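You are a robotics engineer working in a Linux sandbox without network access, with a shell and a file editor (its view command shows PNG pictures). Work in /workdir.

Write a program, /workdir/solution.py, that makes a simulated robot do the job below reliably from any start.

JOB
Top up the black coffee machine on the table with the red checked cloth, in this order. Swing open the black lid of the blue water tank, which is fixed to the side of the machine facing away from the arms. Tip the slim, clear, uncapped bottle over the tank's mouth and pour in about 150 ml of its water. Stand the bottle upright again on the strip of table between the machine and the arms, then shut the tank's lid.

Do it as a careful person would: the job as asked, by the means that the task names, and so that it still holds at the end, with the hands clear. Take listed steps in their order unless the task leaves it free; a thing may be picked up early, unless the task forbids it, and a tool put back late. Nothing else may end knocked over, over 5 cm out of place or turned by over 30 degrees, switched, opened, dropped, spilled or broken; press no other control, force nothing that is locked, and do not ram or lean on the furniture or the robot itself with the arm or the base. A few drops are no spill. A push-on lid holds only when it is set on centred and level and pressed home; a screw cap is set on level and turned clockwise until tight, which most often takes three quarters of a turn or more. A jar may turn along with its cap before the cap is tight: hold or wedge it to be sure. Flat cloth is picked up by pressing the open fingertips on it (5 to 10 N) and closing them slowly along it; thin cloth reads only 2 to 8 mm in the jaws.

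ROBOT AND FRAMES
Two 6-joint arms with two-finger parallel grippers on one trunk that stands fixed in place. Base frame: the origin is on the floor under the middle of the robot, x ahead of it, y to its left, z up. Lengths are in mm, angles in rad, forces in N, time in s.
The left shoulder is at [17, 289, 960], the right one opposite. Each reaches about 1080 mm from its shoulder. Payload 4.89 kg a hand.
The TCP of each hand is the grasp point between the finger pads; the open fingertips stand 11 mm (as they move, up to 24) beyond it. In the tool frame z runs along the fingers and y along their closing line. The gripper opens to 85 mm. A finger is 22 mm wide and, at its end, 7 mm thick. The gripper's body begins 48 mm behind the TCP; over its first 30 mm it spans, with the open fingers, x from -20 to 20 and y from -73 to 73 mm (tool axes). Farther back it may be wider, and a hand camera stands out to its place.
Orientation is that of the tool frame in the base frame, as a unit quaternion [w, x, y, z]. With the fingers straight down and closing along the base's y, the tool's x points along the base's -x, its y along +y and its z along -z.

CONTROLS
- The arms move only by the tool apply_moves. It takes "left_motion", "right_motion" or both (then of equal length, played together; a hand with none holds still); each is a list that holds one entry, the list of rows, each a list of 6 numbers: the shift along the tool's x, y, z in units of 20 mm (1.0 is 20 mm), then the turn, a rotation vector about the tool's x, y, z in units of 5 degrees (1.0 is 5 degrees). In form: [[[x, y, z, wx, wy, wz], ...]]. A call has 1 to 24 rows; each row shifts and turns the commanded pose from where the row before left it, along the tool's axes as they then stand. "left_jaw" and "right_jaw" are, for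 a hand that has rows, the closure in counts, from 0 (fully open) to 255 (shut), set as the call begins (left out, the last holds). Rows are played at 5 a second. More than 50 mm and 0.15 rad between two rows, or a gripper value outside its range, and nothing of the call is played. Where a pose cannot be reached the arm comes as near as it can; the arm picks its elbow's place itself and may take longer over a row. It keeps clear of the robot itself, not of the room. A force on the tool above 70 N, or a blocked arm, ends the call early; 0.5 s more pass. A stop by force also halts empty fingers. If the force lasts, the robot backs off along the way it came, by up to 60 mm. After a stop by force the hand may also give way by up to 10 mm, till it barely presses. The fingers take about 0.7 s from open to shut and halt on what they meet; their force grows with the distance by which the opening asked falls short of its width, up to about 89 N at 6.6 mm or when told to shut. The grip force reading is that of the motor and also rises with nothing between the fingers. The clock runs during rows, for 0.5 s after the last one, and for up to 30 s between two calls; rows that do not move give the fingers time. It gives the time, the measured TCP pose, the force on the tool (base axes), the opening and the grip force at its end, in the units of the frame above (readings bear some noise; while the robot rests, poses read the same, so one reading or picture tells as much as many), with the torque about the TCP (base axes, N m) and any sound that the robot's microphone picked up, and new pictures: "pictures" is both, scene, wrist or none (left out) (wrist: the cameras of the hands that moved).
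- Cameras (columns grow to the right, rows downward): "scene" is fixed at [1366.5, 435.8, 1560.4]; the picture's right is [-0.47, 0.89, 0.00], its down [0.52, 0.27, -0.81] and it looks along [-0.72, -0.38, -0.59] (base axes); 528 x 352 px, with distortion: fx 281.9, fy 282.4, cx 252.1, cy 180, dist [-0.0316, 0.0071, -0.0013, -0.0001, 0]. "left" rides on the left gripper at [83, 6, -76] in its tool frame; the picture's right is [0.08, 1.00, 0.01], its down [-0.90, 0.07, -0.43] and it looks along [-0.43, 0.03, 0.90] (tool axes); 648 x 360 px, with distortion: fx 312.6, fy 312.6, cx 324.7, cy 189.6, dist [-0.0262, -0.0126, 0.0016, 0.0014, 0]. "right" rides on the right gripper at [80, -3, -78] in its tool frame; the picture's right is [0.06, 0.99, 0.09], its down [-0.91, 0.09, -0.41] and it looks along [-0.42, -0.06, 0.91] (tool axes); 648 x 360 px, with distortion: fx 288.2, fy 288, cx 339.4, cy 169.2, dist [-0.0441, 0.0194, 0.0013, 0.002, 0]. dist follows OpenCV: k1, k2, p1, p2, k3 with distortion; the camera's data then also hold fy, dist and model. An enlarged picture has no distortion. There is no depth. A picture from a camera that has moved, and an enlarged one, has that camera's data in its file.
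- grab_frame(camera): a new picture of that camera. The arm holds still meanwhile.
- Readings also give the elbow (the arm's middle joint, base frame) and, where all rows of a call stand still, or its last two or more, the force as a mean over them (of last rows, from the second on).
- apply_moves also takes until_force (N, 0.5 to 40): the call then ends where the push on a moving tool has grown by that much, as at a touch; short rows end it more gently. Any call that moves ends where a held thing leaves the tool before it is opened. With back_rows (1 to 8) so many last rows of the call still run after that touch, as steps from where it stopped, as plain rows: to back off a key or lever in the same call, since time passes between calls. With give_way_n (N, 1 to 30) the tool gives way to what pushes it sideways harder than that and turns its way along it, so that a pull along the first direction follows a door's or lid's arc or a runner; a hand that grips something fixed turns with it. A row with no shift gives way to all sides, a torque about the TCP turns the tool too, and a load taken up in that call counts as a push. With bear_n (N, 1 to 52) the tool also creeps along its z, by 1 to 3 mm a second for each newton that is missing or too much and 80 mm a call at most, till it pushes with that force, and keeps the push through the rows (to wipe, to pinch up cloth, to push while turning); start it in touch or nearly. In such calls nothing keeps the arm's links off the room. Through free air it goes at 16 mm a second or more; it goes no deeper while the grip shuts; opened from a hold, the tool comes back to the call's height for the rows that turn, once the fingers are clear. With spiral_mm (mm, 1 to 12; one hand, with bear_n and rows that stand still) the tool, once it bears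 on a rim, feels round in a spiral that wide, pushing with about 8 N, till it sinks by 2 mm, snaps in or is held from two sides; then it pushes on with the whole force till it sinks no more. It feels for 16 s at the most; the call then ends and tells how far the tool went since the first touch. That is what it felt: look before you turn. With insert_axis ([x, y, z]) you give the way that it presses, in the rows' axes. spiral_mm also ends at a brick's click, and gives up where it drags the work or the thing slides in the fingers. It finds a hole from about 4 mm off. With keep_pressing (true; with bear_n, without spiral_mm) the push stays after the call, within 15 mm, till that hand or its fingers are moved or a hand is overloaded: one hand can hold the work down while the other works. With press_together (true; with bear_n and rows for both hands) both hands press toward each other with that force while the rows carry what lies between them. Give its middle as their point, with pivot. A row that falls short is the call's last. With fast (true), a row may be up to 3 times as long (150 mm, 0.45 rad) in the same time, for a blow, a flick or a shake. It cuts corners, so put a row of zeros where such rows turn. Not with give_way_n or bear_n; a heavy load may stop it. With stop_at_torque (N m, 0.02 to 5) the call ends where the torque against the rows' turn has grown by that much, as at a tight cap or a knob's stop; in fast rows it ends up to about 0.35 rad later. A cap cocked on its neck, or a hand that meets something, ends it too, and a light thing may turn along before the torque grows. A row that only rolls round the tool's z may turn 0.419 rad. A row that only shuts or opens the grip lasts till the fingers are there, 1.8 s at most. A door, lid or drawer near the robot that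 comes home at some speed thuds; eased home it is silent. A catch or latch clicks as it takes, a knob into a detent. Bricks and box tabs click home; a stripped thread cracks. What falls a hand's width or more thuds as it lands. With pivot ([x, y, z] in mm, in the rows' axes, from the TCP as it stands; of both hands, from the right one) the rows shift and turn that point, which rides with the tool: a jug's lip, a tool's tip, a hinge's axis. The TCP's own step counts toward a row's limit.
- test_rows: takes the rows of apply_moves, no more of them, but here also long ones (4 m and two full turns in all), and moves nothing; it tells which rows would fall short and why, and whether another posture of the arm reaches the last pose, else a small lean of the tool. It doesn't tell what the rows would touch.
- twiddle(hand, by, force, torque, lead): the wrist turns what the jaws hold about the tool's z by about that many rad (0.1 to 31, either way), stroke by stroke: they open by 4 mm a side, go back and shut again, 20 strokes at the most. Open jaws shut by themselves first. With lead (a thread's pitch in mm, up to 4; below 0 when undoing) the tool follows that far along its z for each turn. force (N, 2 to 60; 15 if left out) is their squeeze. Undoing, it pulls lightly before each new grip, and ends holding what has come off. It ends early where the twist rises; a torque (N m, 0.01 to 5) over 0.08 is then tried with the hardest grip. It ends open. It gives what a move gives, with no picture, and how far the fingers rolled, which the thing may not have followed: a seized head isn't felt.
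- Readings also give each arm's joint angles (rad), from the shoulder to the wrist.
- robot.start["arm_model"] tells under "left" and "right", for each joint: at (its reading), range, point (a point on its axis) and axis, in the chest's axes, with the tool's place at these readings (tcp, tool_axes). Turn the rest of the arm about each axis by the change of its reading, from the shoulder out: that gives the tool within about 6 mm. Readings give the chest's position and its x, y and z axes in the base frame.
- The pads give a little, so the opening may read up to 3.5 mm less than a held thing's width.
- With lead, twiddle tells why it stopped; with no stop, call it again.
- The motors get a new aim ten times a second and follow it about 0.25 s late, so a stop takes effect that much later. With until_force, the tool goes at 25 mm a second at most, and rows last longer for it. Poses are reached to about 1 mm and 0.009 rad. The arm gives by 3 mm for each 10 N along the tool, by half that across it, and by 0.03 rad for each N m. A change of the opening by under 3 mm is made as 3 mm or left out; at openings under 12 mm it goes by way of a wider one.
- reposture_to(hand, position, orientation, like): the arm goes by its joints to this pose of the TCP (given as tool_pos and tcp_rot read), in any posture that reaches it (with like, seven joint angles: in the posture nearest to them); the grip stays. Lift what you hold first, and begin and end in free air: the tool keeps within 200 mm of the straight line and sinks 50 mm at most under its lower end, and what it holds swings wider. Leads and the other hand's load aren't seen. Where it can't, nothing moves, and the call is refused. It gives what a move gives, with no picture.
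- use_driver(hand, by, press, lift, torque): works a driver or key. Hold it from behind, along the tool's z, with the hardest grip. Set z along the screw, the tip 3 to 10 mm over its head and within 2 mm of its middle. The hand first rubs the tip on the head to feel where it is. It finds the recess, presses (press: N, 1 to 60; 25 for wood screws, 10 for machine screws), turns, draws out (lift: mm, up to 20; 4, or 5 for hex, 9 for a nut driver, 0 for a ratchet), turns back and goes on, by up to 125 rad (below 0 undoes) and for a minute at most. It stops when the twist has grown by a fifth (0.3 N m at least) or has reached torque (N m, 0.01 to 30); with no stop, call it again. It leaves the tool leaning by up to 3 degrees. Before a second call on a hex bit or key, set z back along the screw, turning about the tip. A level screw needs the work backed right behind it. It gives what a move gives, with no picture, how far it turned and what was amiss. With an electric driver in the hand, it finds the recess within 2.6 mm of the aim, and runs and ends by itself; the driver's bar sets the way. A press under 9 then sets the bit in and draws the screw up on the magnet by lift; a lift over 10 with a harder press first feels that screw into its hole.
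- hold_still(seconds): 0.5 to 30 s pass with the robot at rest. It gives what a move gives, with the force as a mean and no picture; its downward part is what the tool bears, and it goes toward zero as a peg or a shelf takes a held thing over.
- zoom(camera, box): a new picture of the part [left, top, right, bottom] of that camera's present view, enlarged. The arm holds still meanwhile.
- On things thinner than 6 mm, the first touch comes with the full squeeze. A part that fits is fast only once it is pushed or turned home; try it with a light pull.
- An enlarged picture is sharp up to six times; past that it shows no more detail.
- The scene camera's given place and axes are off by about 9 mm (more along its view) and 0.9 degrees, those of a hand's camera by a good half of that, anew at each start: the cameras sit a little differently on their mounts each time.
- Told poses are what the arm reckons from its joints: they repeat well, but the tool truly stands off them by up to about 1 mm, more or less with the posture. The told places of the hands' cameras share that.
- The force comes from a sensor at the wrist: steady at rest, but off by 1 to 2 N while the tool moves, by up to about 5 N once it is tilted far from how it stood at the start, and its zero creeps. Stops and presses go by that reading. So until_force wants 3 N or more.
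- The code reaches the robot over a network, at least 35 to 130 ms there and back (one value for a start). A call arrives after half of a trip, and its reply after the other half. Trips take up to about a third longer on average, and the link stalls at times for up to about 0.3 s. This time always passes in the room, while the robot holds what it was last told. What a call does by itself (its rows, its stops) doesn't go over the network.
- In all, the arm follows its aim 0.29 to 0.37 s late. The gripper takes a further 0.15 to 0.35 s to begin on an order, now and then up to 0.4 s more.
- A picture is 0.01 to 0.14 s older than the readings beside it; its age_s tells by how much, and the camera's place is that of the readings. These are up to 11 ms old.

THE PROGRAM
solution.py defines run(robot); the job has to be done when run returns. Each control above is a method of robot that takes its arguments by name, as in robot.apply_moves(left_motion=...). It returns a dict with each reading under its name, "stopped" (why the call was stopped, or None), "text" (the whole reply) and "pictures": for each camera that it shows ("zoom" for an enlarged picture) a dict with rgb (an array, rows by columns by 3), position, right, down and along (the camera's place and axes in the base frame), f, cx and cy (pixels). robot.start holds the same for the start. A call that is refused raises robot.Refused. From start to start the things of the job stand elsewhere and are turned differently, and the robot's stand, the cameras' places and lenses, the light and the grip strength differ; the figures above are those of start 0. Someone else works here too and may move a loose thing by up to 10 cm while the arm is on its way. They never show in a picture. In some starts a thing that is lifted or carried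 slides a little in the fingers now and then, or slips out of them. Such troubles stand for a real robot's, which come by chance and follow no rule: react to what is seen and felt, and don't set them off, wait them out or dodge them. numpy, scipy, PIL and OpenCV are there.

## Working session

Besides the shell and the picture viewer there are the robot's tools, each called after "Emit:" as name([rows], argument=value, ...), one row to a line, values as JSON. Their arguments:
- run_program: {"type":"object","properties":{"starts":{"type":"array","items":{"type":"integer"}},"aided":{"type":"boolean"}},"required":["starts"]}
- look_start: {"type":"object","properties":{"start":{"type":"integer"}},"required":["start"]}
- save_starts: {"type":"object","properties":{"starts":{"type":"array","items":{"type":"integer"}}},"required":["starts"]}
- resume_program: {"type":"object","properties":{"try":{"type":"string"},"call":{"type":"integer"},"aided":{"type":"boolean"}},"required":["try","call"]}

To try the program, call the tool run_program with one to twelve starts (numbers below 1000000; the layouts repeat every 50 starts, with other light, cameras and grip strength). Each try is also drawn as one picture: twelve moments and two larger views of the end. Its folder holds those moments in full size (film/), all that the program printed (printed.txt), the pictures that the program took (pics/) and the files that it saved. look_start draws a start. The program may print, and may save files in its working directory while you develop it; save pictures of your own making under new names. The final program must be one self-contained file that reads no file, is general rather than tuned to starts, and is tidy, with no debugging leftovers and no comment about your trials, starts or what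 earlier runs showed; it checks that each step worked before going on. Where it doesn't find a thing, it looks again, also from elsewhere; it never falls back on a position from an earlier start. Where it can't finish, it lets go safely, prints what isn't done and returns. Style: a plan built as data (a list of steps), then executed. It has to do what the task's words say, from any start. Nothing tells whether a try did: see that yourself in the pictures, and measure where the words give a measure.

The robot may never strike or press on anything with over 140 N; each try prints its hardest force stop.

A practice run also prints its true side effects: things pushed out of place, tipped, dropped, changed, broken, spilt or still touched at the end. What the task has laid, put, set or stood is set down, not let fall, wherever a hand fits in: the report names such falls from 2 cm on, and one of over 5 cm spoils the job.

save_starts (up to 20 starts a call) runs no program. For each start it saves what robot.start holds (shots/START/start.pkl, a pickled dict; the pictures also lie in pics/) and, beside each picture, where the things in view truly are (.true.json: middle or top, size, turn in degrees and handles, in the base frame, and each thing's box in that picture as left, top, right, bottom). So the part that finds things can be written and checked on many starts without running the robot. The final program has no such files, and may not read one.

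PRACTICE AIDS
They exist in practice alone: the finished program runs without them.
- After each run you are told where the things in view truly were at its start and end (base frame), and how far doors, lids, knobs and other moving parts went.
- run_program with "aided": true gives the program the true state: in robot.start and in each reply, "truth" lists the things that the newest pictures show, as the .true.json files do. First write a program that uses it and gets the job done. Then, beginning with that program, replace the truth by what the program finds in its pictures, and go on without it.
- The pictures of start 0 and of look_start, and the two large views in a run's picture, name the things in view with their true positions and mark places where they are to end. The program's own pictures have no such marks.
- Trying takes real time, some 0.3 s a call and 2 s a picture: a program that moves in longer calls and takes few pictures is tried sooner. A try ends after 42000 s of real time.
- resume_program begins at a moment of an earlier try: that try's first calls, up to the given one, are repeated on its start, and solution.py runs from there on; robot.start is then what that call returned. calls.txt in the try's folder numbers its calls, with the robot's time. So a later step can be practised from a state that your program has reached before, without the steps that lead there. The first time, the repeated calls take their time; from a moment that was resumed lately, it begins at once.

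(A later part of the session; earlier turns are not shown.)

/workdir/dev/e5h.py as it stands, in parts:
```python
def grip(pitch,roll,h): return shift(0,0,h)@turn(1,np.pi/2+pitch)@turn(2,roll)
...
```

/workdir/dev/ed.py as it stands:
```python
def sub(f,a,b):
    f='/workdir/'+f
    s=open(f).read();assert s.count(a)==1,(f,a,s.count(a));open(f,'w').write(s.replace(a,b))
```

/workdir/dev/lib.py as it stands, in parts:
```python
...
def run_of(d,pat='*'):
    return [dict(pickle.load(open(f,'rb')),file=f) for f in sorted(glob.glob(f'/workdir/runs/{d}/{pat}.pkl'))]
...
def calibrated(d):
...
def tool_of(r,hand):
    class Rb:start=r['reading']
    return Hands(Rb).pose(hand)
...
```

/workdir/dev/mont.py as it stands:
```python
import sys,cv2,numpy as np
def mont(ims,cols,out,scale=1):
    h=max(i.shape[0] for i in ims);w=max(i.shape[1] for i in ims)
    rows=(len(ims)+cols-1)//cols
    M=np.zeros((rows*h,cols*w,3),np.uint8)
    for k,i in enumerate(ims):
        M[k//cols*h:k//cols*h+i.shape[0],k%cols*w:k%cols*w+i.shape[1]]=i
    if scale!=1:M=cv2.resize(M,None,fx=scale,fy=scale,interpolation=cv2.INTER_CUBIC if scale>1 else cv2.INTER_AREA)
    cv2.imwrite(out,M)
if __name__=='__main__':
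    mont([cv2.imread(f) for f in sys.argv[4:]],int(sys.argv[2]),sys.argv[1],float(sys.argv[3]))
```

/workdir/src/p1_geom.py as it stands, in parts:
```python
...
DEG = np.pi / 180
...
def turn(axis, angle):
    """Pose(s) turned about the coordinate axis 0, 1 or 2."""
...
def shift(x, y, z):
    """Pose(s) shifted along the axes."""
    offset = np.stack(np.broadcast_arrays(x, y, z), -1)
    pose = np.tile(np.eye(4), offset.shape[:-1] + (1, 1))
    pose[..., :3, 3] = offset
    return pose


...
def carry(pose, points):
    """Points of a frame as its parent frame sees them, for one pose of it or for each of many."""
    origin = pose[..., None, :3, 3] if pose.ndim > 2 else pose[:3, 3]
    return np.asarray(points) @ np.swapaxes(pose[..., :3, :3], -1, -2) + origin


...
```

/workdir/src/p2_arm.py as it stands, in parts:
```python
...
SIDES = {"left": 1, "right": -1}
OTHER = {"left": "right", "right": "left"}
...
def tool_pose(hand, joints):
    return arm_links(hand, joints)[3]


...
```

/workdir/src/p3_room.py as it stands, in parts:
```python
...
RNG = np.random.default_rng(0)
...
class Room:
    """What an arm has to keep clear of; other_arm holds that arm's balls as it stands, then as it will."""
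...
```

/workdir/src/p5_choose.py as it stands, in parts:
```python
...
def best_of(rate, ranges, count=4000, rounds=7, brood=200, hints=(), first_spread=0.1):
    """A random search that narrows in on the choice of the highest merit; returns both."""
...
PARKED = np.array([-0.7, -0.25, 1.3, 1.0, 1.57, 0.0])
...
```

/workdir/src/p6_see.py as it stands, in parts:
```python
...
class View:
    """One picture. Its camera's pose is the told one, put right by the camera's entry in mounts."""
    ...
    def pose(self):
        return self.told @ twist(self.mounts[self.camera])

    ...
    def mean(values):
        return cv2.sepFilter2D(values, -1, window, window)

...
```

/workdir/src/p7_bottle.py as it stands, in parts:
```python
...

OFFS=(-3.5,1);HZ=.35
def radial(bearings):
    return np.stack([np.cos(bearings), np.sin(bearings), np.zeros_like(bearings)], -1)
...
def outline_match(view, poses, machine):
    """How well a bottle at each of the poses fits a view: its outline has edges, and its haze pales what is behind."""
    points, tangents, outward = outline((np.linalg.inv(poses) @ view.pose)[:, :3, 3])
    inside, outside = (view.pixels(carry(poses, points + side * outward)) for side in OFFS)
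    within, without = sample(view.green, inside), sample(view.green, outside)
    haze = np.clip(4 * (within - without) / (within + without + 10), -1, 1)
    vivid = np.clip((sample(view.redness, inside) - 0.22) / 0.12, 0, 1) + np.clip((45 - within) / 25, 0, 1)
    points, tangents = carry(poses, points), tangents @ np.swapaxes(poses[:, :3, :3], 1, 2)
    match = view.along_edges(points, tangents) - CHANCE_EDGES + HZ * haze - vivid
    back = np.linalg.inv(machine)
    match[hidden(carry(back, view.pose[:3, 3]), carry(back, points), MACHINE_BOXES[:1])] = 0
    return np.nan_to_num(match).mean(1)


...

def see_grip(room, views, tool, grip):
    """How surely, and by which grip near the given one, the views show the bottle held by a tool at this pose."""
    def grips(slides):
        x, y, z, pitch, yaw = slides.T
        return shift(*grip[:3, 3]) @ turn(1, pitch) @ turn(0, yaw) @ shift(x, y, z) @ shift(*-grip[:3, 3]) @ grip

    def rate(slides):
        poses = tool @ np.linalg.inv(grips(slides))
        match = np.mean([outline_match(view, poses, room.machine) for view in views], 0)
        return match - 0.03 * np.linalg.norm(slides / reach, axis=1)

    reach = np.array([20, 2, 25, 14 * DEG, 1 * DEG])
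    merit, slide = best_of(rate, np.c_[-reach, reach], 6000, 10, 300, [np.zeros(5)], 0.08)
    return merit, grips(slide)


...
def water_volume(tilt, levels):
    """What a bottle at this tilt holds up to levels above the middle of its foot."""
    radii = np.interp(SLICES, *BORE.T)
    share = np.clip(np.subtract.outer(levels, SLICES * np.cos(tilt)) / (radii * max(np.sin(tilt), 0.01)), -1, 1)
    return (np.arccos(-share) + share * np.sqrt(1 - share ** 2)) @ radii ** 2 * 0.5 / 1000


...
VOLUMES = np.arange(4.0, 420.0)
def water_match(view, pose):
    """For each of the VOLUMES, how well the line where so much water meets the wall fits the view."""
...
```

```bash
cd /workdir && cat runs/016_start104/printed.txt | cut -c1-250; ls runs/016_start104/ | grep -v pkl; cat dev/show.py dev/ed.py dev/vis.py
```

```text
miss 0.5106139920731544
bottle 0.3382939126003741 [-132.21 -274.65]
machine err [  -0.25   -0.04   -0.56   -5.27 -316.76 -347.56] bottle err [-0.32  2.26] lid -0.0
-- survey 217 98.1
-- open_lid 237 195.7
left [ 0.95  0.   -0.33 75.  ] [-145. -317.] [ -1.39 -14.72   1.34   8.52]
11 bottle 0.49 [ 4.75 -1.67] 23.0 
13 bottle 0.64 [10.9  -5.37] 23.0 
15 bottle 0.55 [ 4.09 -0.58] 23.0 
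16 bottle 0.62 [-1.63 -0.64] 23.0 
grip 76.8 75.8 [-0.3  -0.04  0.9 ]
weight [ 0.36 -0.46 -3.95] 76.8
-- take_bottle 90 232.1
19 grip 0.37 [-1.48 -0.71 -3.4  -3.89] first [ 1.36  0.49  0.09 -0.94] 76.8
21 grip 0.42 [-6.08 -0.62 -2.77 -0.12] first [ 0.59  0.16 -0.14 -0.7 ] 76.8
WATER 279.0 0.25 [279. 278. 279. 277.] [0.31 0.26 0.22 0.22]
PULSE 89.8 6.0 89.35609060496238
23 grip 0.35 [-0.84 -0.28 -3.13 -3.84] first [ 0.4   0.51 -0.58 -0.92] 76.8
25 grip 0.42 [-3.11  0.15 -2.2  -0.28] first [ 1.03  0.72  0.09 -0.67] 76.8
WATER 196.0 0.25 [202. 195. 197. 192.] [0.38 0.26 0.2  0.24]
PULSE 92.5 6.0 92.5221034434649
27 grip 0.35 [-0.77 -0.27 -2.98 -4.33] first [ 0.62  0.59 -0.38 -0.79] 76.8
29 grip 0.42 [-5.84 -0.19 -3.44 -0.03] first [ 1.21  0.55 -0.6  -0.64] 76.8
WATER 132.0 0.22 [142. 130. 134. 128.] [0.28 0.28 0.18 0.32]
PULSE 95.7 6.0 95.61848774711748
31 grip 0.35 [-1.64 -0.06 -3.75 -4.14] first [ 0.73  1.   -0.17 -0.83] 76.8
33 grip 0.41 [ 1.86 -0.66 -0.95 -0.68] first [ 1.06 -0.04 -0.36 -0.8 ] 76.8
WATER 81.0 0.14 [ 92.  82. 102.  77.] [0.2  0.23 0.12 0.29]
PULSE 97.5 6.0 97.14556119184944
35 grip 0.36 [-0.81 -0.8  -2.53  0.55] first [ 1.36  0.35 -0.76 -0.13] 76.8
37 grip 0.42 [-3.48  0.28 -4.29 -0.02] first [ 1.11  0.92 -0.67 -0.03] 76.8
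WATER 51.0 0.14 [72. 52. 75. 51.] [0.12 0.22 0.13 0.28]
-- pour 1174 352.4
38 grip 0.29 [-3.73  0.35 -1.1  -1.43] first [ 0.9  -0.23 -0.41  0.34] 76.8
down True 1.7554182944373906
39 bottle 0.63 [ 1.77 -1.41] 18.0 
-- stand_bottle 91 383.1
-- shut_lid 149 438.3
-- park 11 442.5
cal.pk
calls.txt
film
film.png
pics
printed.txt
solution.py
import sys,pickle,cv2,numpy as np
def tile(ims,cols,out,sc=1):
    H=max(i.shape[0] for i in ims);W=max(i.shape[1] for i in ims)
    ims=[np.pad(i,((0,H-i.shape[0]),(0,W-i.shape[1]),(0,0))) for i in ims];ims+=[ims[0]*0]*(-len(ims)%cols)
    im=np.vstack([np.hstack(ims[i:i+cols]) for i in range(0,len(ims),cols)]).clip(0,255).astype(np.uint8)
    cv2.imwrite(out,cv2.resize(im,None,fx=sc,fy=sc,interpolation=cv2.INTER_AREA if sc<1 else cv2.INTER_CUBIC))
if __name__=='__main__':
    ims=[]
    for f in sys.argv[4:]:
        im=pickle.load(open(f,'rb'))['picture']['rgb'][...,::-1].copy();cv2.putText(im,'/'.join(f.split('/')[-2:])[:-4],(2,14),0,.5,(0,255,0),1);ims.append(im)
    tile(ims,int(sys.argv[2]),sys.argv[1],float(sys.argv[3]))
def sub(f,a,b):
    f='/workdir/'+f
    s=open(f).read();assert s.count(a)==1,(f,a,s.count(a));open(f,'w').write(s.replace(a,b))
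import sys;sys.path.insert(0,'/workdir/dev')
from base import *
from summ2 import truth
from mont import mont
def mach(s):
    T=truth(s);return machine([v[0] for v in T.values()])
def load(f):
    r=pickle.load(open(f,'rb'));return list(r['pictures'].values())[0]
def rect(c,o,u,v,ur,vr,res=1,grid=None):
    us=np.arange(ur[0],ur[1],res);vs=np.arange(vr[1],vr[0],-res)
    U,V=np.meshgrid(us,vs);P=np.array(o)+U[...,None]*np.array(u)+V[...,None]*np.array(v)
    px=project(c,P.reshape(-1,3)).reshape(*U.shape,2).astype(np.float32)
    im=cv2.remap(np.ascontiguousarray(c['rgb'][...,::-1]),px[...,0],px[...,1],cv2.INTER_CUBIC)
    if grid:
        ov=im.copy()
        for g in np.arange(np.ceil(ur[0]/grid)*grid,ur[1],grid):
            x=int(round((g-ur[0])/res));cv2.line(ov,(x,0),(x,im.shape[0]),(0,255,255),1);cv2.putText(im,'%d'%g,(x+2,12),0,.4,(0,255,0),1)
        for g in np.arange(np.ceil(vr[0]/grid)*grid,vr[1],grid):
            y=int(round((vr[1]-g)/res));cv2.line(ov,(0,y),(im.shape[1],y),(0,255,255),1);cv2.putText(im,'%d'%g,(2,y-2),0,.4,(0,255,0),1)
        im=cv2.addWeighted(im,.75,ov,.25,0)
    return im
```

```bash
cd /workdir/dev && export OMP_NUM_THREADS=1 OPENBLAS_NUM_THREADS=1 && python3 -c "
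from lib import *
for d in ['016_start100','016_start104','015_start7','015_start9']:
    R=run_of(d)
    print(d)
    last=None
    for r in R:
        h=r.get('hand')
        if h and h+'_mean force' in r['reading'] and r['reading']['t']!=last:
            last=r['reading']['t'];print(r['file'][-22:],last,r['reading'][h+'_mean force'],r['reading'][h+'_moment'],r['reading'][h+'_tool_pos'],r['truth']['soda bottle']['tilt'],r['reading'][OTHER[h]+'_mean force'])
"; sed -n 1,400p ../runs/016_start100/calls.txt | cut -c1-150 | tail -150
```

```text
016_start100
100/018_pour_right.pkl 210.4 [0.67, -2.49, -6.7] [0.34, -0.41, 0.26] [587.4, 254.9, 1173.8] 43 [1.16, 0.17, 1.76]
100/020_pour_right.pkl 215.4 [0.32, -1.75, -6.03] [0.28, -0.32, 0.14] [580.1, 261.8, 1156.8] 59 [1.14, 0.14, 1.78]
100/022_pour_right.pkl 227.7 [0.38, -1.89, -6.65] [0.37, -0.4, 0.17] [587.9, 254.6, 1172.0] 45 [1.09, 0.07, 1.88]
100/024_pour_right.pkl 232.9 [0.43, -1.86, -5.68] [0.3, -0.29, 0.15] [580.5, 262.0, 1156.7] 60 [1.07, 0.03, 1.85]
100/026_pour_right.pkl 245.6 [0.54, -1.99, -6.42] [0.34, -0.36, 0.19] [588.0, 254.3, 1172.4] 45 [1.06, -0.03, 1.83]
100/028_pour_right.pkl 250.7 [0.34, -2.21, -5.61] [0.35, -0.29, 0.2] [580.5, 261.9, 1156.7] 60 [1.07, 0.0, 1.81]
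100/030_pour_right.pkl 263.5 [0.24, -1.56, -6.25] [0.29, -0.39, 0.11] [588.1, 254.4, 1172.0] 45 [0.99, -0.02, 1.77]
100/032_pour_right.pkl 268.6 [0.32, -2.09, -5.49] [0.32, -0.28, 0.19] [580.5, 262.5, 1156.3] 59 [0.99, 0.03, 1.78]
100/034_pour_right.pkl 283.9 [0.29, -2.0, -5.79] [0.35, -0.35, 0.16] [587.9, 254.6, 1172.2] 44 [1.01, -0.07, 1.78]
100/036_pour_right.pkl 289.0 [0.06, -1.88, -4.82] [0.26, -0.28, 0.12] [580.6, 262.8, 1156.1] 58 [1.06, -0.09, 1.76]
016_start104
t104/018_pour_left.pkl 250.9 [-0.38, 3.82, -1.21] [0.08, 0.06, 0.08] [813.9, -165.4, 1147.9] 44 [-1.48, 0.43, 2.2]
t104/020_pour_left.pkl 256.0 [0.04, 3.86, -1.03] [0.14, 0.13, -0.02] [829.3, -166.4, 1138.7] 59 [-1.51, 0.38, 2.21]
t104/022_pour_left.pkl 273.5 [-0.07, 3.86, -0.68] [0.09, 0.07, 0.05] [814.2, -165.3, 1148.2] 44 [-1.43, 0.31, 2.25]
t104/024_pour_left.pkl 278.6 [0.21, 4.08, -0.94] [-0.01, 0.12, -0.06] [829.3, -165.9, 1138.2] 59 [-1.46, 0.33, 2.26]
t104/026_pour_left.pkl 296.6 [0.09, 3.27, -0.11] [0.11, 0.11, 0.03] [814.3, -165.1, 1148.0] 44 [-1.64, 0.31, 1.92]
t104/028_pour_left.pkl 301.8 [0.12, 4.51, 0.16] [0.09, 0.13, -0.03] [829.8, -165.8, 1138.7] 59 [-1.63, 0.3, 1.89]
t104/030_pour_left.pkl 320.1 [0.81, 3.48, 0.48] [0.1, 0.11, -0.08] [814.2, -164.9, 1147.6] 44 [-1.67, 0.37, 1.62]
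t104/032_pour_left.pkl 325.1 [0.38, 3.92, 1.09] [0.17, 0.12, -0.06] [829.3, -166.1, 1138.1] 59 [-1.58, 0.46, 1.48]
t104/034_pour_left.pkl 343.9 [0.64, 3.57, 0.15] [0.03, 0.08, -0.07] [814.4, -167.4, 1146.6] 45 [-1.59, 0.35, 2.23]
t104/036_pour_left.pkl 349.0 [0.2, 4.13, 0.81] [0.11, 0.08, 0.0] [829.6, -167.8, 1137.5] 60 [-1.58, 0.33, 2.26]
015_start7
015_start9
113 177.3 s grab_frame
114 179.9 s hold_still
115 181.8 s apply_moves
116 182.9 s hold_still
117 183.0 s test_rows
118 185.1 s apply_moves
119 187.7 s hold_still
120 190.6 s test_rows
121 195.9 s apply_moves
122 196.0 s test_rows
123 200.9 s apply_moves
124 201.0 s test_rows
125 205.5 s apply_moves
126 205.9 s test_rows
127 208.8 s apply_moves
128 210.4 s hold_still
129 210.4 s grab_frame
130 210.6 s zoom
131 212.0 s test_rows
132 213.9 s apply_moves
133 215.4 s hold_still
134 215.6 s grab_frame
135 215.7 s zoom
136 217.1 s test_rows
137 219.8 s apply_moves
138 221.4 s hold_still
139 221.5 s test_rows
140 224.2 s apply_moves
141 224.2 s test_rows
142 226.1 s apply_moves
143 227.7 s hold_still
144 227.8 s grab_frame
145 227.9 s zoom
146 229.4 s test_rows
147 231.3 s apply_moves
148 232.9 s hold_still
149 232.9 s grab_frame
150 233.1 s zoom
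151 234.5 s test_rows
152 237.4 s apply_moves
153 239.0 s hold_still
154 239.1 s test_rows
155 242.0 s apply_moves
156 242.1 s test_rows
157 244.0 s apply_moves
158 245.6 s hold_still
159 245.7 s grab_frame
160 245.8 s zoom
161 247.2 s test_rows
162 249.1 s apply_moves
163 250.7 s hold_still
164 250.8 s grab_frame
165 250.9 s zoom
166 252.4 s test_rows
167 255.3 s apply_moves
168 256.9 s hold_still
169 257.0 s test_rows
170 259.9 s apply_moves
171 260.0 s test_rows
172 261.9 s apply_moves
173 263.5 s hold_still
174 263.6 s grab_frame
175 263.7 s zoom
176 265.1 s test_rows
177 267.0 s apply_moves
178 268.6 s hold_still
179 268.7 s grab_frame
180 268.8 s zoom
181 270.3 s test_rows
182 273.4 s apply_moves
183 277.0 s hold_still
184 277.1 s test_rows
185 280.2 s apply_moves
186 280.3 s test_rows
187 282.2 s apply_moves
188 283.9 s hold_still
189 283.9 s grab_frame
190 284.1 s zoom
191 285.5 s test_rows
192 287.4 s apply_moves
193 289.0 s hold_still
194 289.0 s grab_frame
195 289.2 s zoom
196 290.7 s test_rows
197 292.6 s apply_moves
198 292.7 s test_rows
199 295.6 s apply_moves
200 300.2 s test_rows
201 304.1 s apply_moves
202 304.2 s test_rows
203 307.5 s apply_moves
204 307.6 s test_rows
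205 310.9 s apply_moves
206 311.0 s test_rows
207 315.7 s apply_moves
208 315.8 s test_rows
209 320.5 s apply_moves
210 320.6 s grab_frame
211 321.3 s test_rows
212 322.2 s apply_moves
213 322.3 s test_rows
214 327.6 s apply_moves
215 327.6 s test_rows
216 330.5 s apply_moves
217 332.2 s apply_moves
218 332.2 s test_rows
219 335.1 s apply_moves
220 335.2 s grab_frame
221 340.6 s test_rows
222 342.3 s apply_moves
223 342.6 s test_rows
224 347.7 s apply_moves
225 350.0 s apply_moves
226 350.1 s test_rows
227 354.9 s apply_moves
228 355.0 s test_rows
229 357.5 s apply_moves
230 357.6 s test_rows
231 362.3 s apply_moves
232 362.3 s test_rows
233 366.9 s apply_moves
234 367.9 s hold_still
235 368.0 s test_rows
236 369.1 s apply_moves
237 370.2 s hold_still
238 370.3 s test_rows
239 371.4 s apply_moves
240 372.5 s hold_still
241 372.6 s test_rows
242 373.7 s apply_moves
243 374.7 s hold_still
244 374.8 s test_rows
245 375.9 s apply_moves
246 377.0 s hold_still
247 377.1 s test_rows
248 378.2 s apply_moves
249 379.3 s hold_still
250 379.4 s test_rows
251 380.5 s apply_moves
252 381.6 s hold_still
253 381.7 s test_rows
254 382.8 s apply_moves
255 383.9 s hold_still
256 383.9 s test_rows
257 385.1 s apply_moves
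258 386.2 s hold_still
259 386.2 s test_rows
260 388.5 s apply_moves
261 388.6 s test_rows
262 393.3 s apply_moves
```

```bash
cd /workdir/dev && export OMP_NUM_THREADS=1 OPENBLAS_NUM_THREADS=1 && cat > t_flow.py <<'E'
from lib import *
D=[(270,[(87.9,3,227),(90.7,3,173),(92.7,3,137),(94.4,3,105)],1),(210,[(88,3,197),(91,3,152),(93,3,114),(95,3,80)],1),
(235,[(86.5,1,229),(87.1,1,216),(88.5,1,206),(89.9,3,162)],0),(272,[(89.3,6,187),(92.2,6,124),(95.6,6,75),(96.4,6,49)],0)]
L=np.arange(-90,60,.5)
TT=np.arange(70,105,.25);TAB=np.array([water_volume(t*DEG,L) for t in TT])
def head(V,t,lip):
    k=int(round((t-70)*4));return np.interp(V,TAB[k],L)-(lip*np.cos(TT[k]*DEG)-17*np.sin(TT[k]*DEG))+(t-TT[k])*DEG*110
for t in range(78,104,2):print(t,water_volume(t*DEG,np.array([195*np.cos(t*DEG)-17*np.sin(t*DEG),175*np.cos(t*DEG)-17*np.sin(t*DEG)])))
def sim(V,t,s,slow,k,p,off,lip):
    ts=np.r_[np.arange(-12,-4,1.5),np.arange(-4,0,.5) if slow else np.arange(-4,0,1.5),np.zeros(int((s+1.2)*10)),np.arange(0,-12,-1.5)]+t+off
    for x in ts:V-=.1*k*(max(head(V,x,lip),0)/5)**p
    return V
for lip in(195,175):
  for p in (1,1.5,2,2.5):
    def res(x):
        o=[]
        for i,(V,P,slow) in enumerate(D):
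            for t,s,W in P:o.append(sim(V,t,s,slow,np.exp(x[0]),p,x[1]+x[2+i],lip)-W);V=W
        return np.r_[o,x[2:]*4/.7]
    r=optimize.least_squares(res,np.r_[2.,np.zeros(5)],diff_step=None,x_scale=1,method='trf');print(lip,p,np.exp(r.x[0]),r.x[1:],r.fun[:16].round(0),r.cost)
E
python3 t_flow.py
```

```text
78 [387.05 340.43]
80 [343.09 303.62]
82 [298.11 266.49]
84 [253.02 229.58]
86 [208.61 193.36]
88 [165.62 158.29]
90 [124.87 124.87]
92 [87.37 93.76]
94 [54.51 65.84]
96 [29.13 42.69]
98 [14.68 27.02]
100 [ 6.97 17.8 ]
102 [ 2.75 11.93]
195 1 13.866770005141925 [-1.65 -0.54  0.13  0.62 -0.21] [  6.   4.  -5.  -7.   5.   2.  -2.  -5.  -0.   3.  -7.   4.   5.   3. -11.  -0.] 233.43335235887275
195 1.5 12.352099856253496 [-1.24 -0.53  0.11  0.64 -0.22] [  7.   4.  -5.  -7.   5.   2.  -1.  -5.  -0.   4.  -7.   4.   5.   4. -10.  -0.] 216.91012004417078
195 2 9.229196420912185 [-0.77 -0.53  0.11  0.64 -0.22] [  7.   3.  -5.  -7.   4.   2.  -1.  -4.  -0.   4.  -7.   4.   4.   4. -10.  -0.] 209.69513760469528
195 2.5 6.0245844166548785 [-0.28 -0.53  0.11  0.64 -0.22] [  7.   3.  -5.  -7.   4.   2.  -1.  -4.  -1.   4.  -7.   4.   4.   4. -10.   0.] 200.69945648702318
175 1 10.373740595162465 [-1.25 -0.52  0.23  0.17  0.09] [-3.  4. -2. -1. -6.  2.  2.  3. -5.  0. -7.  8. -3.  2. -3.  5.] 147.7117009392291
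175 1.5 6.872005342893229 [-0.23 -0.51  0.26  0.2   0.05] [-3.  3. -2. -0. -7.  2.  2.  3. -5. -0. -7.  8. -4.  2. -2.  5.] 153.99741247985594
175 2 3.7474738860684975 [ 0.92 -0.54  0.29  0.21  0.03] [-3.  3. -2.  0. -8.  2.  2.  4. -6. -0. -7.  8. -4.  3. -2.  4.] 164.35579086017384
175 2.5 4.8586976485415585 [ 0.16 -0.57  0.37  0.28  0.07] [-4.  1. -1.  2. -5. -0.  2.  4. -4.  1. -7.  8. -7.  4. -0.  9.] 179.2720616955908
```

```bash
cd /workdir/dev && export OMP_NUM_THREADS=1 OPENBLAS_NUM_THREADS=1 && cat > t_ax.py <<'E'
from lib import *
import matplotlib;matplotlib.use('Agg');import matplotlib.pyplot as plt
E
python3 t_ax.py 2>&1 | tail -1; cat > t_ax.py <<'E'
from lib import *
def true_grip(G):
    g=G[0]['grip0']
    def gr(s):return shift(*g[:3,3])@turn(1,s[3]*DEG)@shift(*s[:3])@shift(*-g[:3,3])@g
    def err(s):
        o=[]
        for r in G:
            B=tool_of(r,r['hand'])@np.linalg.inv(gr(s));b=r['truth']['soda bottle'];o.append(np.r_[carry(np.linalg.inv(B),b['centre'])-[0,0,97.5],b['tilt']-np.arccos(B[2,2])/DEG])
        return np.ravel(o)
    s=optimize.least_squares(err,np.zeros(4)).x;return gr(s),s
if __name__=='__main__':
  for d in sys.argv[1:]:
    R,m,mounts=calibrated(d);room=Room(m);R=[r for r in R if r['tag']=='pour']
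    for k in (0,16):
      G=R[k:k+4];g,s=true_grip(G);print(d,k,s)
      zs=np.arange(-12,13,1.5);print('   ',zs)
      for r in G:
        v=View(r['camera'],r['picture'],mounts);P=tool_of(r,r['hand'])@np.linalg.inv(g)@shift(0,0,zs)
        print(int(r['zoom']),(100*outline_match(v,P,m)).round().astype(int))
E
python3 t_ax.py 016_start100 016_start104; python3 show.py /workdir/pics/a.png 4 .75 ../runs/016_start100/01[89]*.pkl ../runs/016_start100/02[01]*.pkl ../runs/016_start104/01[89]*.pkl ../runs/016_start104/02[01]*.pkl ../runs/016_start104/02[6-9]*.pkl
```

```text
ModuleNotFoundError: No module named 'matplotlib'
016_start100 0 [ 0.72 -0.82  1.67  4.41]
    [-12.  -10.5  -9.   -7.5  -6.   -4.5  -3.   -1.5   0.    1.5   3.    4.5   6.    7.5   9.   10.5  12. ]
0 [25 26 31 27 26 26 30 26 23 28 25 28 31 29 24 25 28]
1 [13 13 17 12 16 17 21 19 27 29 30 34 33 25 21 16 18]
0 [30 30 34 34 33 32 37 33 32 32 32 31 32 33 29 29 33]
1 [16 13 16 22 19 16 25 23 22 34 34 34 31 29 20 16 21]
016_start100 16 [ 1.   -0.4   2.79  6.92]
    [-12.  -10.5  -9.   -7.5  -6.   -4.5  -3.   -1.5   0.    1.5   3.    4.5   6.    7.5   9.   10.5  12. ]
0 [13 16 14 11 15 18 13 15 16 16 15 14 12 11 16 15 12]
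1 [19 18 14 19 19 15 15 26 21 28 30 36 29 24 23 16 15]
0 [18 19 21 20 19 20 21 20 18 22 21 20 21 20 19 19 18]
1 [ 8 15 19 19 14 16 18 18 24 27 32 35 28 24 21 15 16]
016_start104 0 [-2.5  -0.32 -0.03  3.89]
    [-12.  -10.5  -9.   -7.5  -6.   -4.5  -3.   -1.5   0.    1.5   3.    4.5   6.    7.5   9.   10.5  12. ]
0 [ 6  5  3  6  5  2  5  1 -2  0  1  0  1  1 -1 -2  1]
1 [31 33 35 38 43 44 49 54 50 45 42 47 42 29 29 25 27]
0 [4 5 6 8 8 6 7 7 3 3 3 3 3 2 3 1 1]
1 [38 42 43 41 44 47 47 55 59 48 45 49 42 35 36 27 23]
016_start104 16 [-1.39 -0.64  0.71  0.39]
    [-12.  -10.5  -9.   -7.5  -6.   -4.5  -3.   -1.5   0.    1.5   3.    4.5   6.    7.5   9.   10.5  12. ]
0 [ 3  4  5  6  8 11  9  7  9  8  3  5  5  3  5  4  3]
1 [33 35 36 35 38 39 48 50 43 50 48 38 39 35 31 20 25]
0 [3 3 3 2 3 3 8 9 7 4 6 2 0 1 0 1 1]
1 [44 46 44 44 43 48 51 53 56 60 51 41 38 36 31 29 24]
```

View /workdir/pics/a.png

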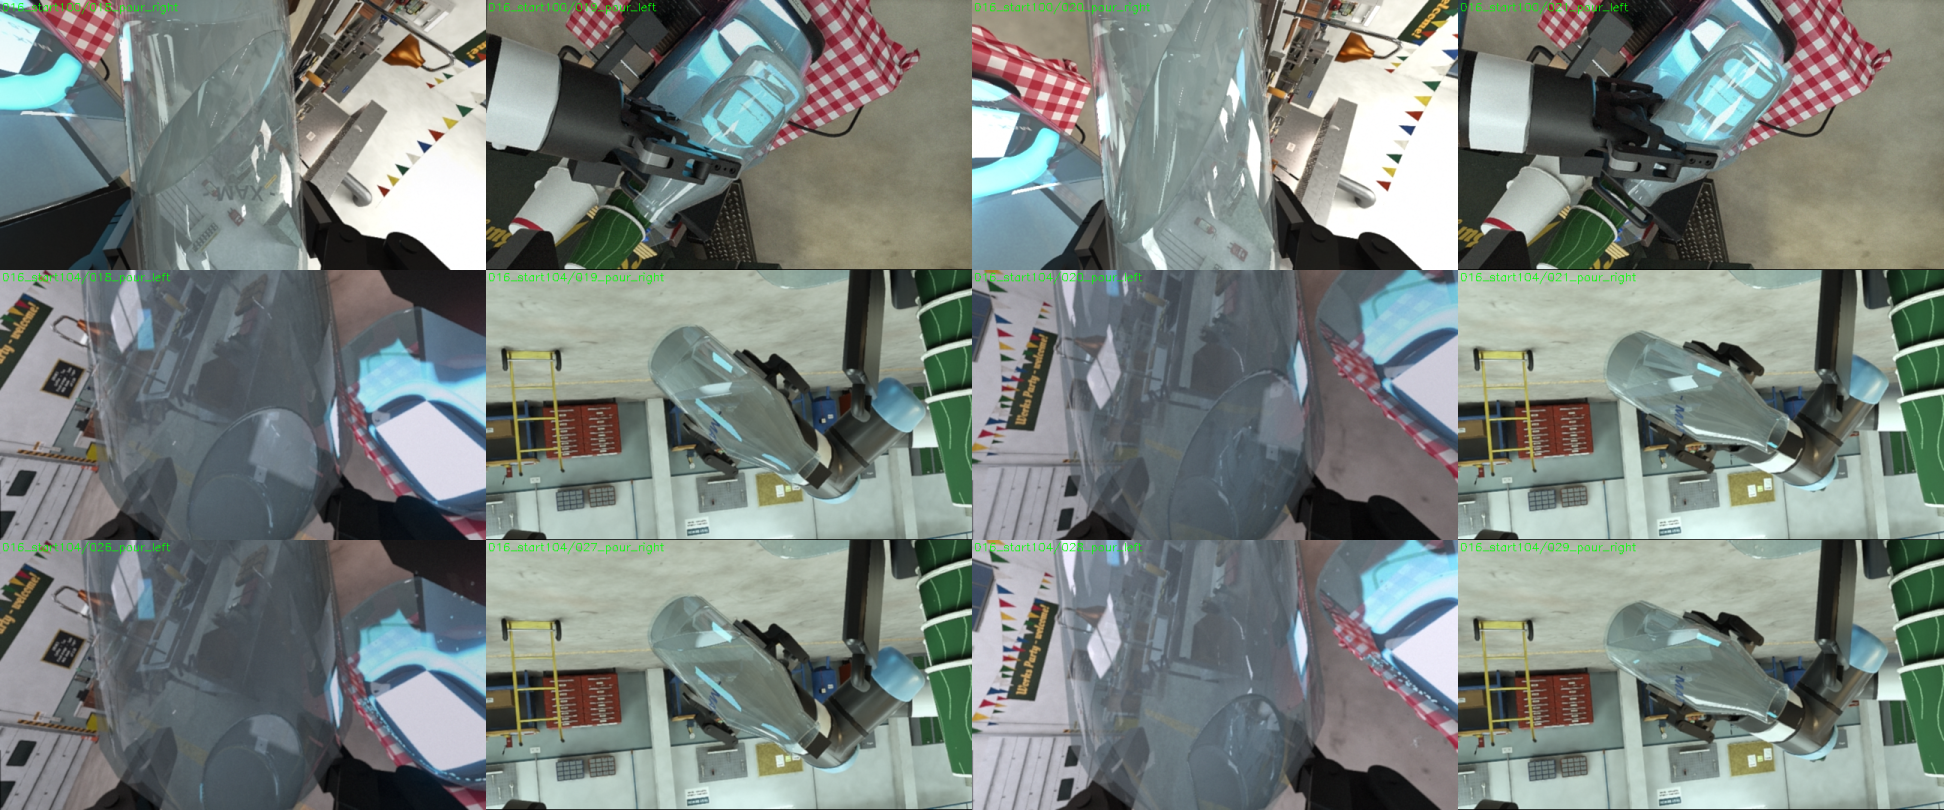

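```bash
cd /workdir/dev && export OMP_NUM_THREADS=1 OPENBLAS_NUM_THREADS=1 && python3 - <<'E'
from ed import sub
import re
f='src/p7_bottle.py'
sub(f,"OFFS=(-3.5,1);HZ=.35\n","")
sub(f,"for side in OFFS)","for side in (-3.5, 1))")
sub(f,"HZ * haze","0.35 * haze")
s=open('/workdir/'+f).read()
a=s.index('def see_grip');b=s.index('BORE = ')
s=s[:a]+'''def see_grip(room, hand, sightings, grip):
    """By which grip near the given one a hand holds the bottle, from pairs of a view and that hand's pose.

    Returns the merit, the grip and the bottle's pose as each view sees it: the other hand's
    camera may see it a little aside, and it alone shows a slide along the bottle's axis.
    """
    def grips(slides):
        x, y, z, pitch, yaw, _ = slides.T
        return shift(*grip[:3, 3]) @ shift(x, y, z) @ turn(1, pitch) @ turn(0, yaw) @ shift(*-grip[:3, 3]) @ grip

    def placed(slides):
        for view, tool in sightings:
            poses = tool @ np.linalg.inv(grips(slides))
            if view.camera != hand:
                poses[:, :3, 3] += slides[:, 5:] * np.cross(poses[:, :3, 2], view.pose[:3, 2])
            yield view, poses

    def rate(slides):
        match = np.mean([outline_match(view, poses, room.machine) for view, poses in placed(slides)], 0)
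        return match - 0.01 * np.linalg.norm(slides / [6, 2, 12, 5 * DEG, 1 * DEG, 4], axis=1)

    watched = any(view.camera != hand for view, _ in sightings)
    reach = np.array([22, 2, 28 * watched, 15 * DEG, 1 * DEG, 5])
    found = [best_of(rate, share * np.c_[-reach, reach], 3000, 12, 300, [np.zeros(6)], 0.12) for share in (1, 0.4)]
    merit, slide = max(found, key=lambda pair: pair[0])
    slides = slide + np.outer(np.arange(-12, 12, 0.25), np.eye(6)[2]) * watched
    slides = slides[[ndimage.gaussian_filter1d(rate(slides), 9).argmax()]]
    return merit, grips(slides)[0], [poses[0] for _, poses in placed(slides)]


'''+s[b:]
open('/workdir/'+f,'w').write(s)
E
cat > t_grip.py <<'E'
from lib import *
def err(g,G):
    o=[]
    for r in G:
        B=tool_of(r,r['hand'])@np.linalg.inv(g);b=r['truth']['soda bottle'];o.append(np.r_[carry(np.linalg.inv(B),b['centre'])-[0,0,97.5],b['tilt']-np.arccos(B[2,2])/DEG])
    return np.mean(o,0)
for d in sys.argv[1:]:
    R,m,mounts=calibrated(d);room=Room(m);R=[r for r in R if r['tag']=='pour'];g=R[0]['grip0']
    for k in range(0,len(R),4):
      G=R[k:k+4];S=[(View(r['camera'],r['picture'],mounts),tool_of(r,r['hand'])) for r in G]
      for slid in(0,1,1):
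        u=RNG.uniform(-1,1,3)*[12,18,9*DEG]*slid;g0=shift(*g[:3,3])@shift(u[0],0,u[1])@turn(1,u[2])@shift(*-g[:3,3])@g
        t=time.time();me,g1,P=see_grip(room,G[0]['hand'],S,g0)
        if not slid:g=g1
        W=np.array([water_match(s[0],p) for s,p in zip(S,P)]);C=ndimage.gaussian_filter1d(W[:2]+W[2:],2)/2
        print(d,k,slid,'%.2f'%me,'err',err(g1,G),VOLUMES[W.argmax(1)],VOLUMES[C.argmax(1)],C.max(1),'%.0fs'%(time.time()-t),flush=True)
E
python3 t_grip.py 016_start100 > /tmp/a.txt & python3 t_grip.py 016_start104 >/tmp/b.txt; wait; cat /tmp/a.txt /tmp/b.txt
```

```text
016_start100 0 0 0.35 err [-1.81  0.4  -4.3  -1.47] [222. 222. 232. 220.] [222. 222.] [0.22 0.28] 3s
016_start100 0 1 0.34 err [-1.53  0.46 -4.47 -1.44] [222. 220. 220. 221.] [221. 221.] [0.22 0.28] 3s
016_start100 0 1 0.36 err [-1.75  0.4  -4.54 -1.43] [220. 221. 220. 218.] [220. 220.] [0.23 0.29] 3s
016_start100 4 0 0.37 err [-0.47 -0.68 -3.12  0.11] [219. 224. 230. 222.] [219. 223.] [0.19 0.26] 3s
016_start100 4 1 0.38 err [-0.88 -1.04 -3.62  0.44] [215. 216. 228. 222.] [215. 218.] [0.18 0.27] 3s
016_start100 4 1 0.37 err [-0.81 -0.93 -3.78  0.34] [215. 216. 227. 220.] [215. 218.] [0.17 0.26] 3s
016_start100 8 0 0.36 err [-0.6  -0.25 -3.13  0.09] [205. 214. 216. 205.] [205. 209.] [0.18 0.26] 3s
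016_start100 8 1 0.34 err [-0.71 -0.2  -2.84  0.11] [206. 216. 217. 208.] [217. 210.] [0.18 0.25] 3s
016_start100 8 1 0.34 err [-0.76 -0.28 -3.06  0.19] [205. 212. 217. 212.] [205. 211.] [0.18 0.27] 3s
016_start100 12 0 0.36 err [-0.26 -0.9  -3.77 -0.34] [191. 194. 204. 194.] [201. 195.] [0.18 0.27] 3s
016_start100 12 1 0.34 err [-0.28 -0.87 -3.76 -0.32] [191. 199. 205. 198.] [201. 198.] [0.18 0.27] 3s
016_start100 12 1 0.33 err [-0.14 -0.82 -3.76 -0.31] [192. 193. 195. 196.] [201. 194.] [0.19 0.26] 3s
016_start100 16 0 0.36 err [-0.87 -0.79 -3.64 -0.17] [148. 145. 149. 161.] [149. 145.] [0.17 0.29] 3s
016_start100 16 1 0.35 err [-1.23 -1.24 -3.93 -0.04] [154. 144. 147. 158.] [152. 145.] [0.15 0.27] 3s
016_start100 16 1 0.36 err [-0.81 -0.86 -3.65 -0.03] [148. 146. 148. 158.] [148. 146.] [0.17 0.28] 3s
016_start104 0 0 0.40 err [ 0.37  0.27  0.55 -0.56] [287. 273. 283. 271.] [285. 273.] [0.22 0.23] 3s
016_start104 0 1 0.38 err [ 0.36  0.36  0.57 -0.56] [288. 273. 283. 271.] [286. 272.] [0.21 0.22] 3s
016_start104 0 1 0.40 err [ 0.6   0.42  0.76 -0.54] [274. 273. 285. 271.] [274. 272.] [0.2  0.23] 3s
016_start104 4 0 0.39 err [-0.3   0.69  0.21 -0.54] [200. 191. 198. 189.] [198. 190.] [0.23 0.26] 3s
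016_start104 4 1 0.38 err [-0.29  0.66  0.21 -0.56] [200. 191. 197. 188.] [199. 189.] [0.24 0.27] 3s
016_start104 4 1 0.37 err [-0.1   0.36  0.57 -1.17] [199. 188. 196. 186.] [198. 187.] [0.26 0.26] 3s
016_start104 8 0 0.38 err [ 0.32  0.69  0.26 -0.62] [143. 125. 140. 123.] [141. 124.] [0.2  0.27] 3s
016_start104 8 1 0.36 err [ 0.32  0.69  0.52 -0.56] [152. 126. 143. 124.] [143. 125.] [0.18 0.27] 3s
016_start104 8 1 0.36 err [-0.08  0.41  0.31 -0.88] [142. 124. 132. 124.] [139. 124.] [0.18 0.27] 3s
016_start104 12 0 0.39 err [-0.38  0.46  0.18 -0.65] [77. 79. 91. 80.] [89. 79.] [0.15 0.27] 3s
016_start104 12 1 0.38 err [-0.37  0.49  0.18 -0.69] [78. 78. 91. 80.] [89. 78.] [0.15 0.26] 3s
016_start104 12 1 0.37 err [-0.43  0.55  0.18 -0.59] [80. 79. 90. 80.] [89. 79.] [0.15 0.27] 3s
016_start104 16 0 0.38 err [ 0.5   0.78 -0.09 -0.1 ] [51. 53. 66. 51.] [67. 52.] [0.15 0.28] 3s
016_start104 16 1 0.37 err [ 0.54  0.77 -0.32 -0.07] [71. 52. 67. 51.] [68. 52.] [0.16 0.28] 3s
016_start104 16 1 0.38 err [ 0.5   0.83 -0.32  0.01] [52. 52. 66. 50.] [66. 52.] [0.14 0.27] 3s
```

```bash
cd /workdir/dev && export OMP_NUM_THREADS=1 OPENBLAS_NUM_THREADS=1 && sed -i 's/-(lip\*np.cos(TT\[k\]\*DEG)/-((lip or (195 if t<90 else 175))*np.cos(TT[k]*DEG)/; s/for lip in(195,175)/for lip in(0,)/' t_flow.py && python3 t_flow.py | tail -4; cat t_bot2.py; python3 -c "
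from lib import *
for h in SIDES:print(tool_pose(h,PARKED),tool_pose(h,PARKED+[.5,0,0,.5,0,0]))"
```

```text
0 1 10.977498880386525 [-1.11 -0.52  0.15  0.41 -0.03] [ 4.  3. -5. -3. -1. -0.  0.  1. -2.  2. -7.  5.  0. -0. -5.  5.] 107.49599750803947
0 1.5 7.020647389277245 [-0.12 -0.46  0.18  0.3  -0.04] [ 2.  2. -4. -3. -4.  1.  1.  2. -3.  2. -7.  6. -2.  1. -3.  4.] 93.60848087853022
0 2 4.0977409469758825 [ 0.79 -0.49  0.24  0.32 -0.06] [ 1.  2. -3. -1. -6.  1.  2.  3. -4.  1. -8.  7. -4.  3. -2.  5.] 125.41028338609885
0 2.5 5.416147081010647 [ 0.13 -0.52  0.29  0.34  0.01] [ 2. -1. -3.  0. -2. -1.  2.  4. -1.  4. -7.  5. -6.  2. -1.  9.] 131.70939863409373
from lib import *
print(len(side_grips()))
D=[x for x in standing_views(sys.argv[1:]) if np.hypot(*x[4][:2])>90 or x[4][2]>300]
for HZ in(.35,.7):
  for OFFS in[(-2,2),(-3,1.5),(-3.5,1),(-4,1.5),(-4,1),(-5,1),(-4,.5)]:
    E=[];import lib;lib.HZ=HZ;lib.OFFS=OFFS
    for r,v,m,b,e in D:
        me,p=spot_bottle(Room(m),[v],b,30);u=-e[:2]/np.hypot(*e[:2]);U=np.array([u,[-u[1],u[0]]]);E.append(np.r_[U@(p-b),me])
    E=np.array(E);print(HZ,OFFS,np.median(E,0),np.percentile(np.abs(E),85,axis=0),np.abs(E).max(0),flush=True)
[[  -0.76   -0.64   -0.04  393.24]
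 [  -0.64    0.76   -0.03  525.23]
 [   0.05   -0.     -1.   1320.14]
 [   0.      0.      0.      1.  ]] [[  -0.88   -0.2     0.43  508.27]
 [  -0.18    0.98    0.09  373.95]
 [  -0.43   -0.     -0.9  1392.42]
 [   0.      0.      0.      1.  ]]
[[  -0.76    0.64   -0.04  393.24]
 [   0.64    0.76    0.03 -525.23]
 [   0.05    0.     -1.   1320.14]
 [   0.      0.      0.      1.  ]] [[  -0.88    0.2     0.43  508.27]
 [   0.18    0.98   -0.09 -373.95]
 [  -0.43    0.     -0.9  1392.42]
 [   0.      0.      0.      1.  ]]
```

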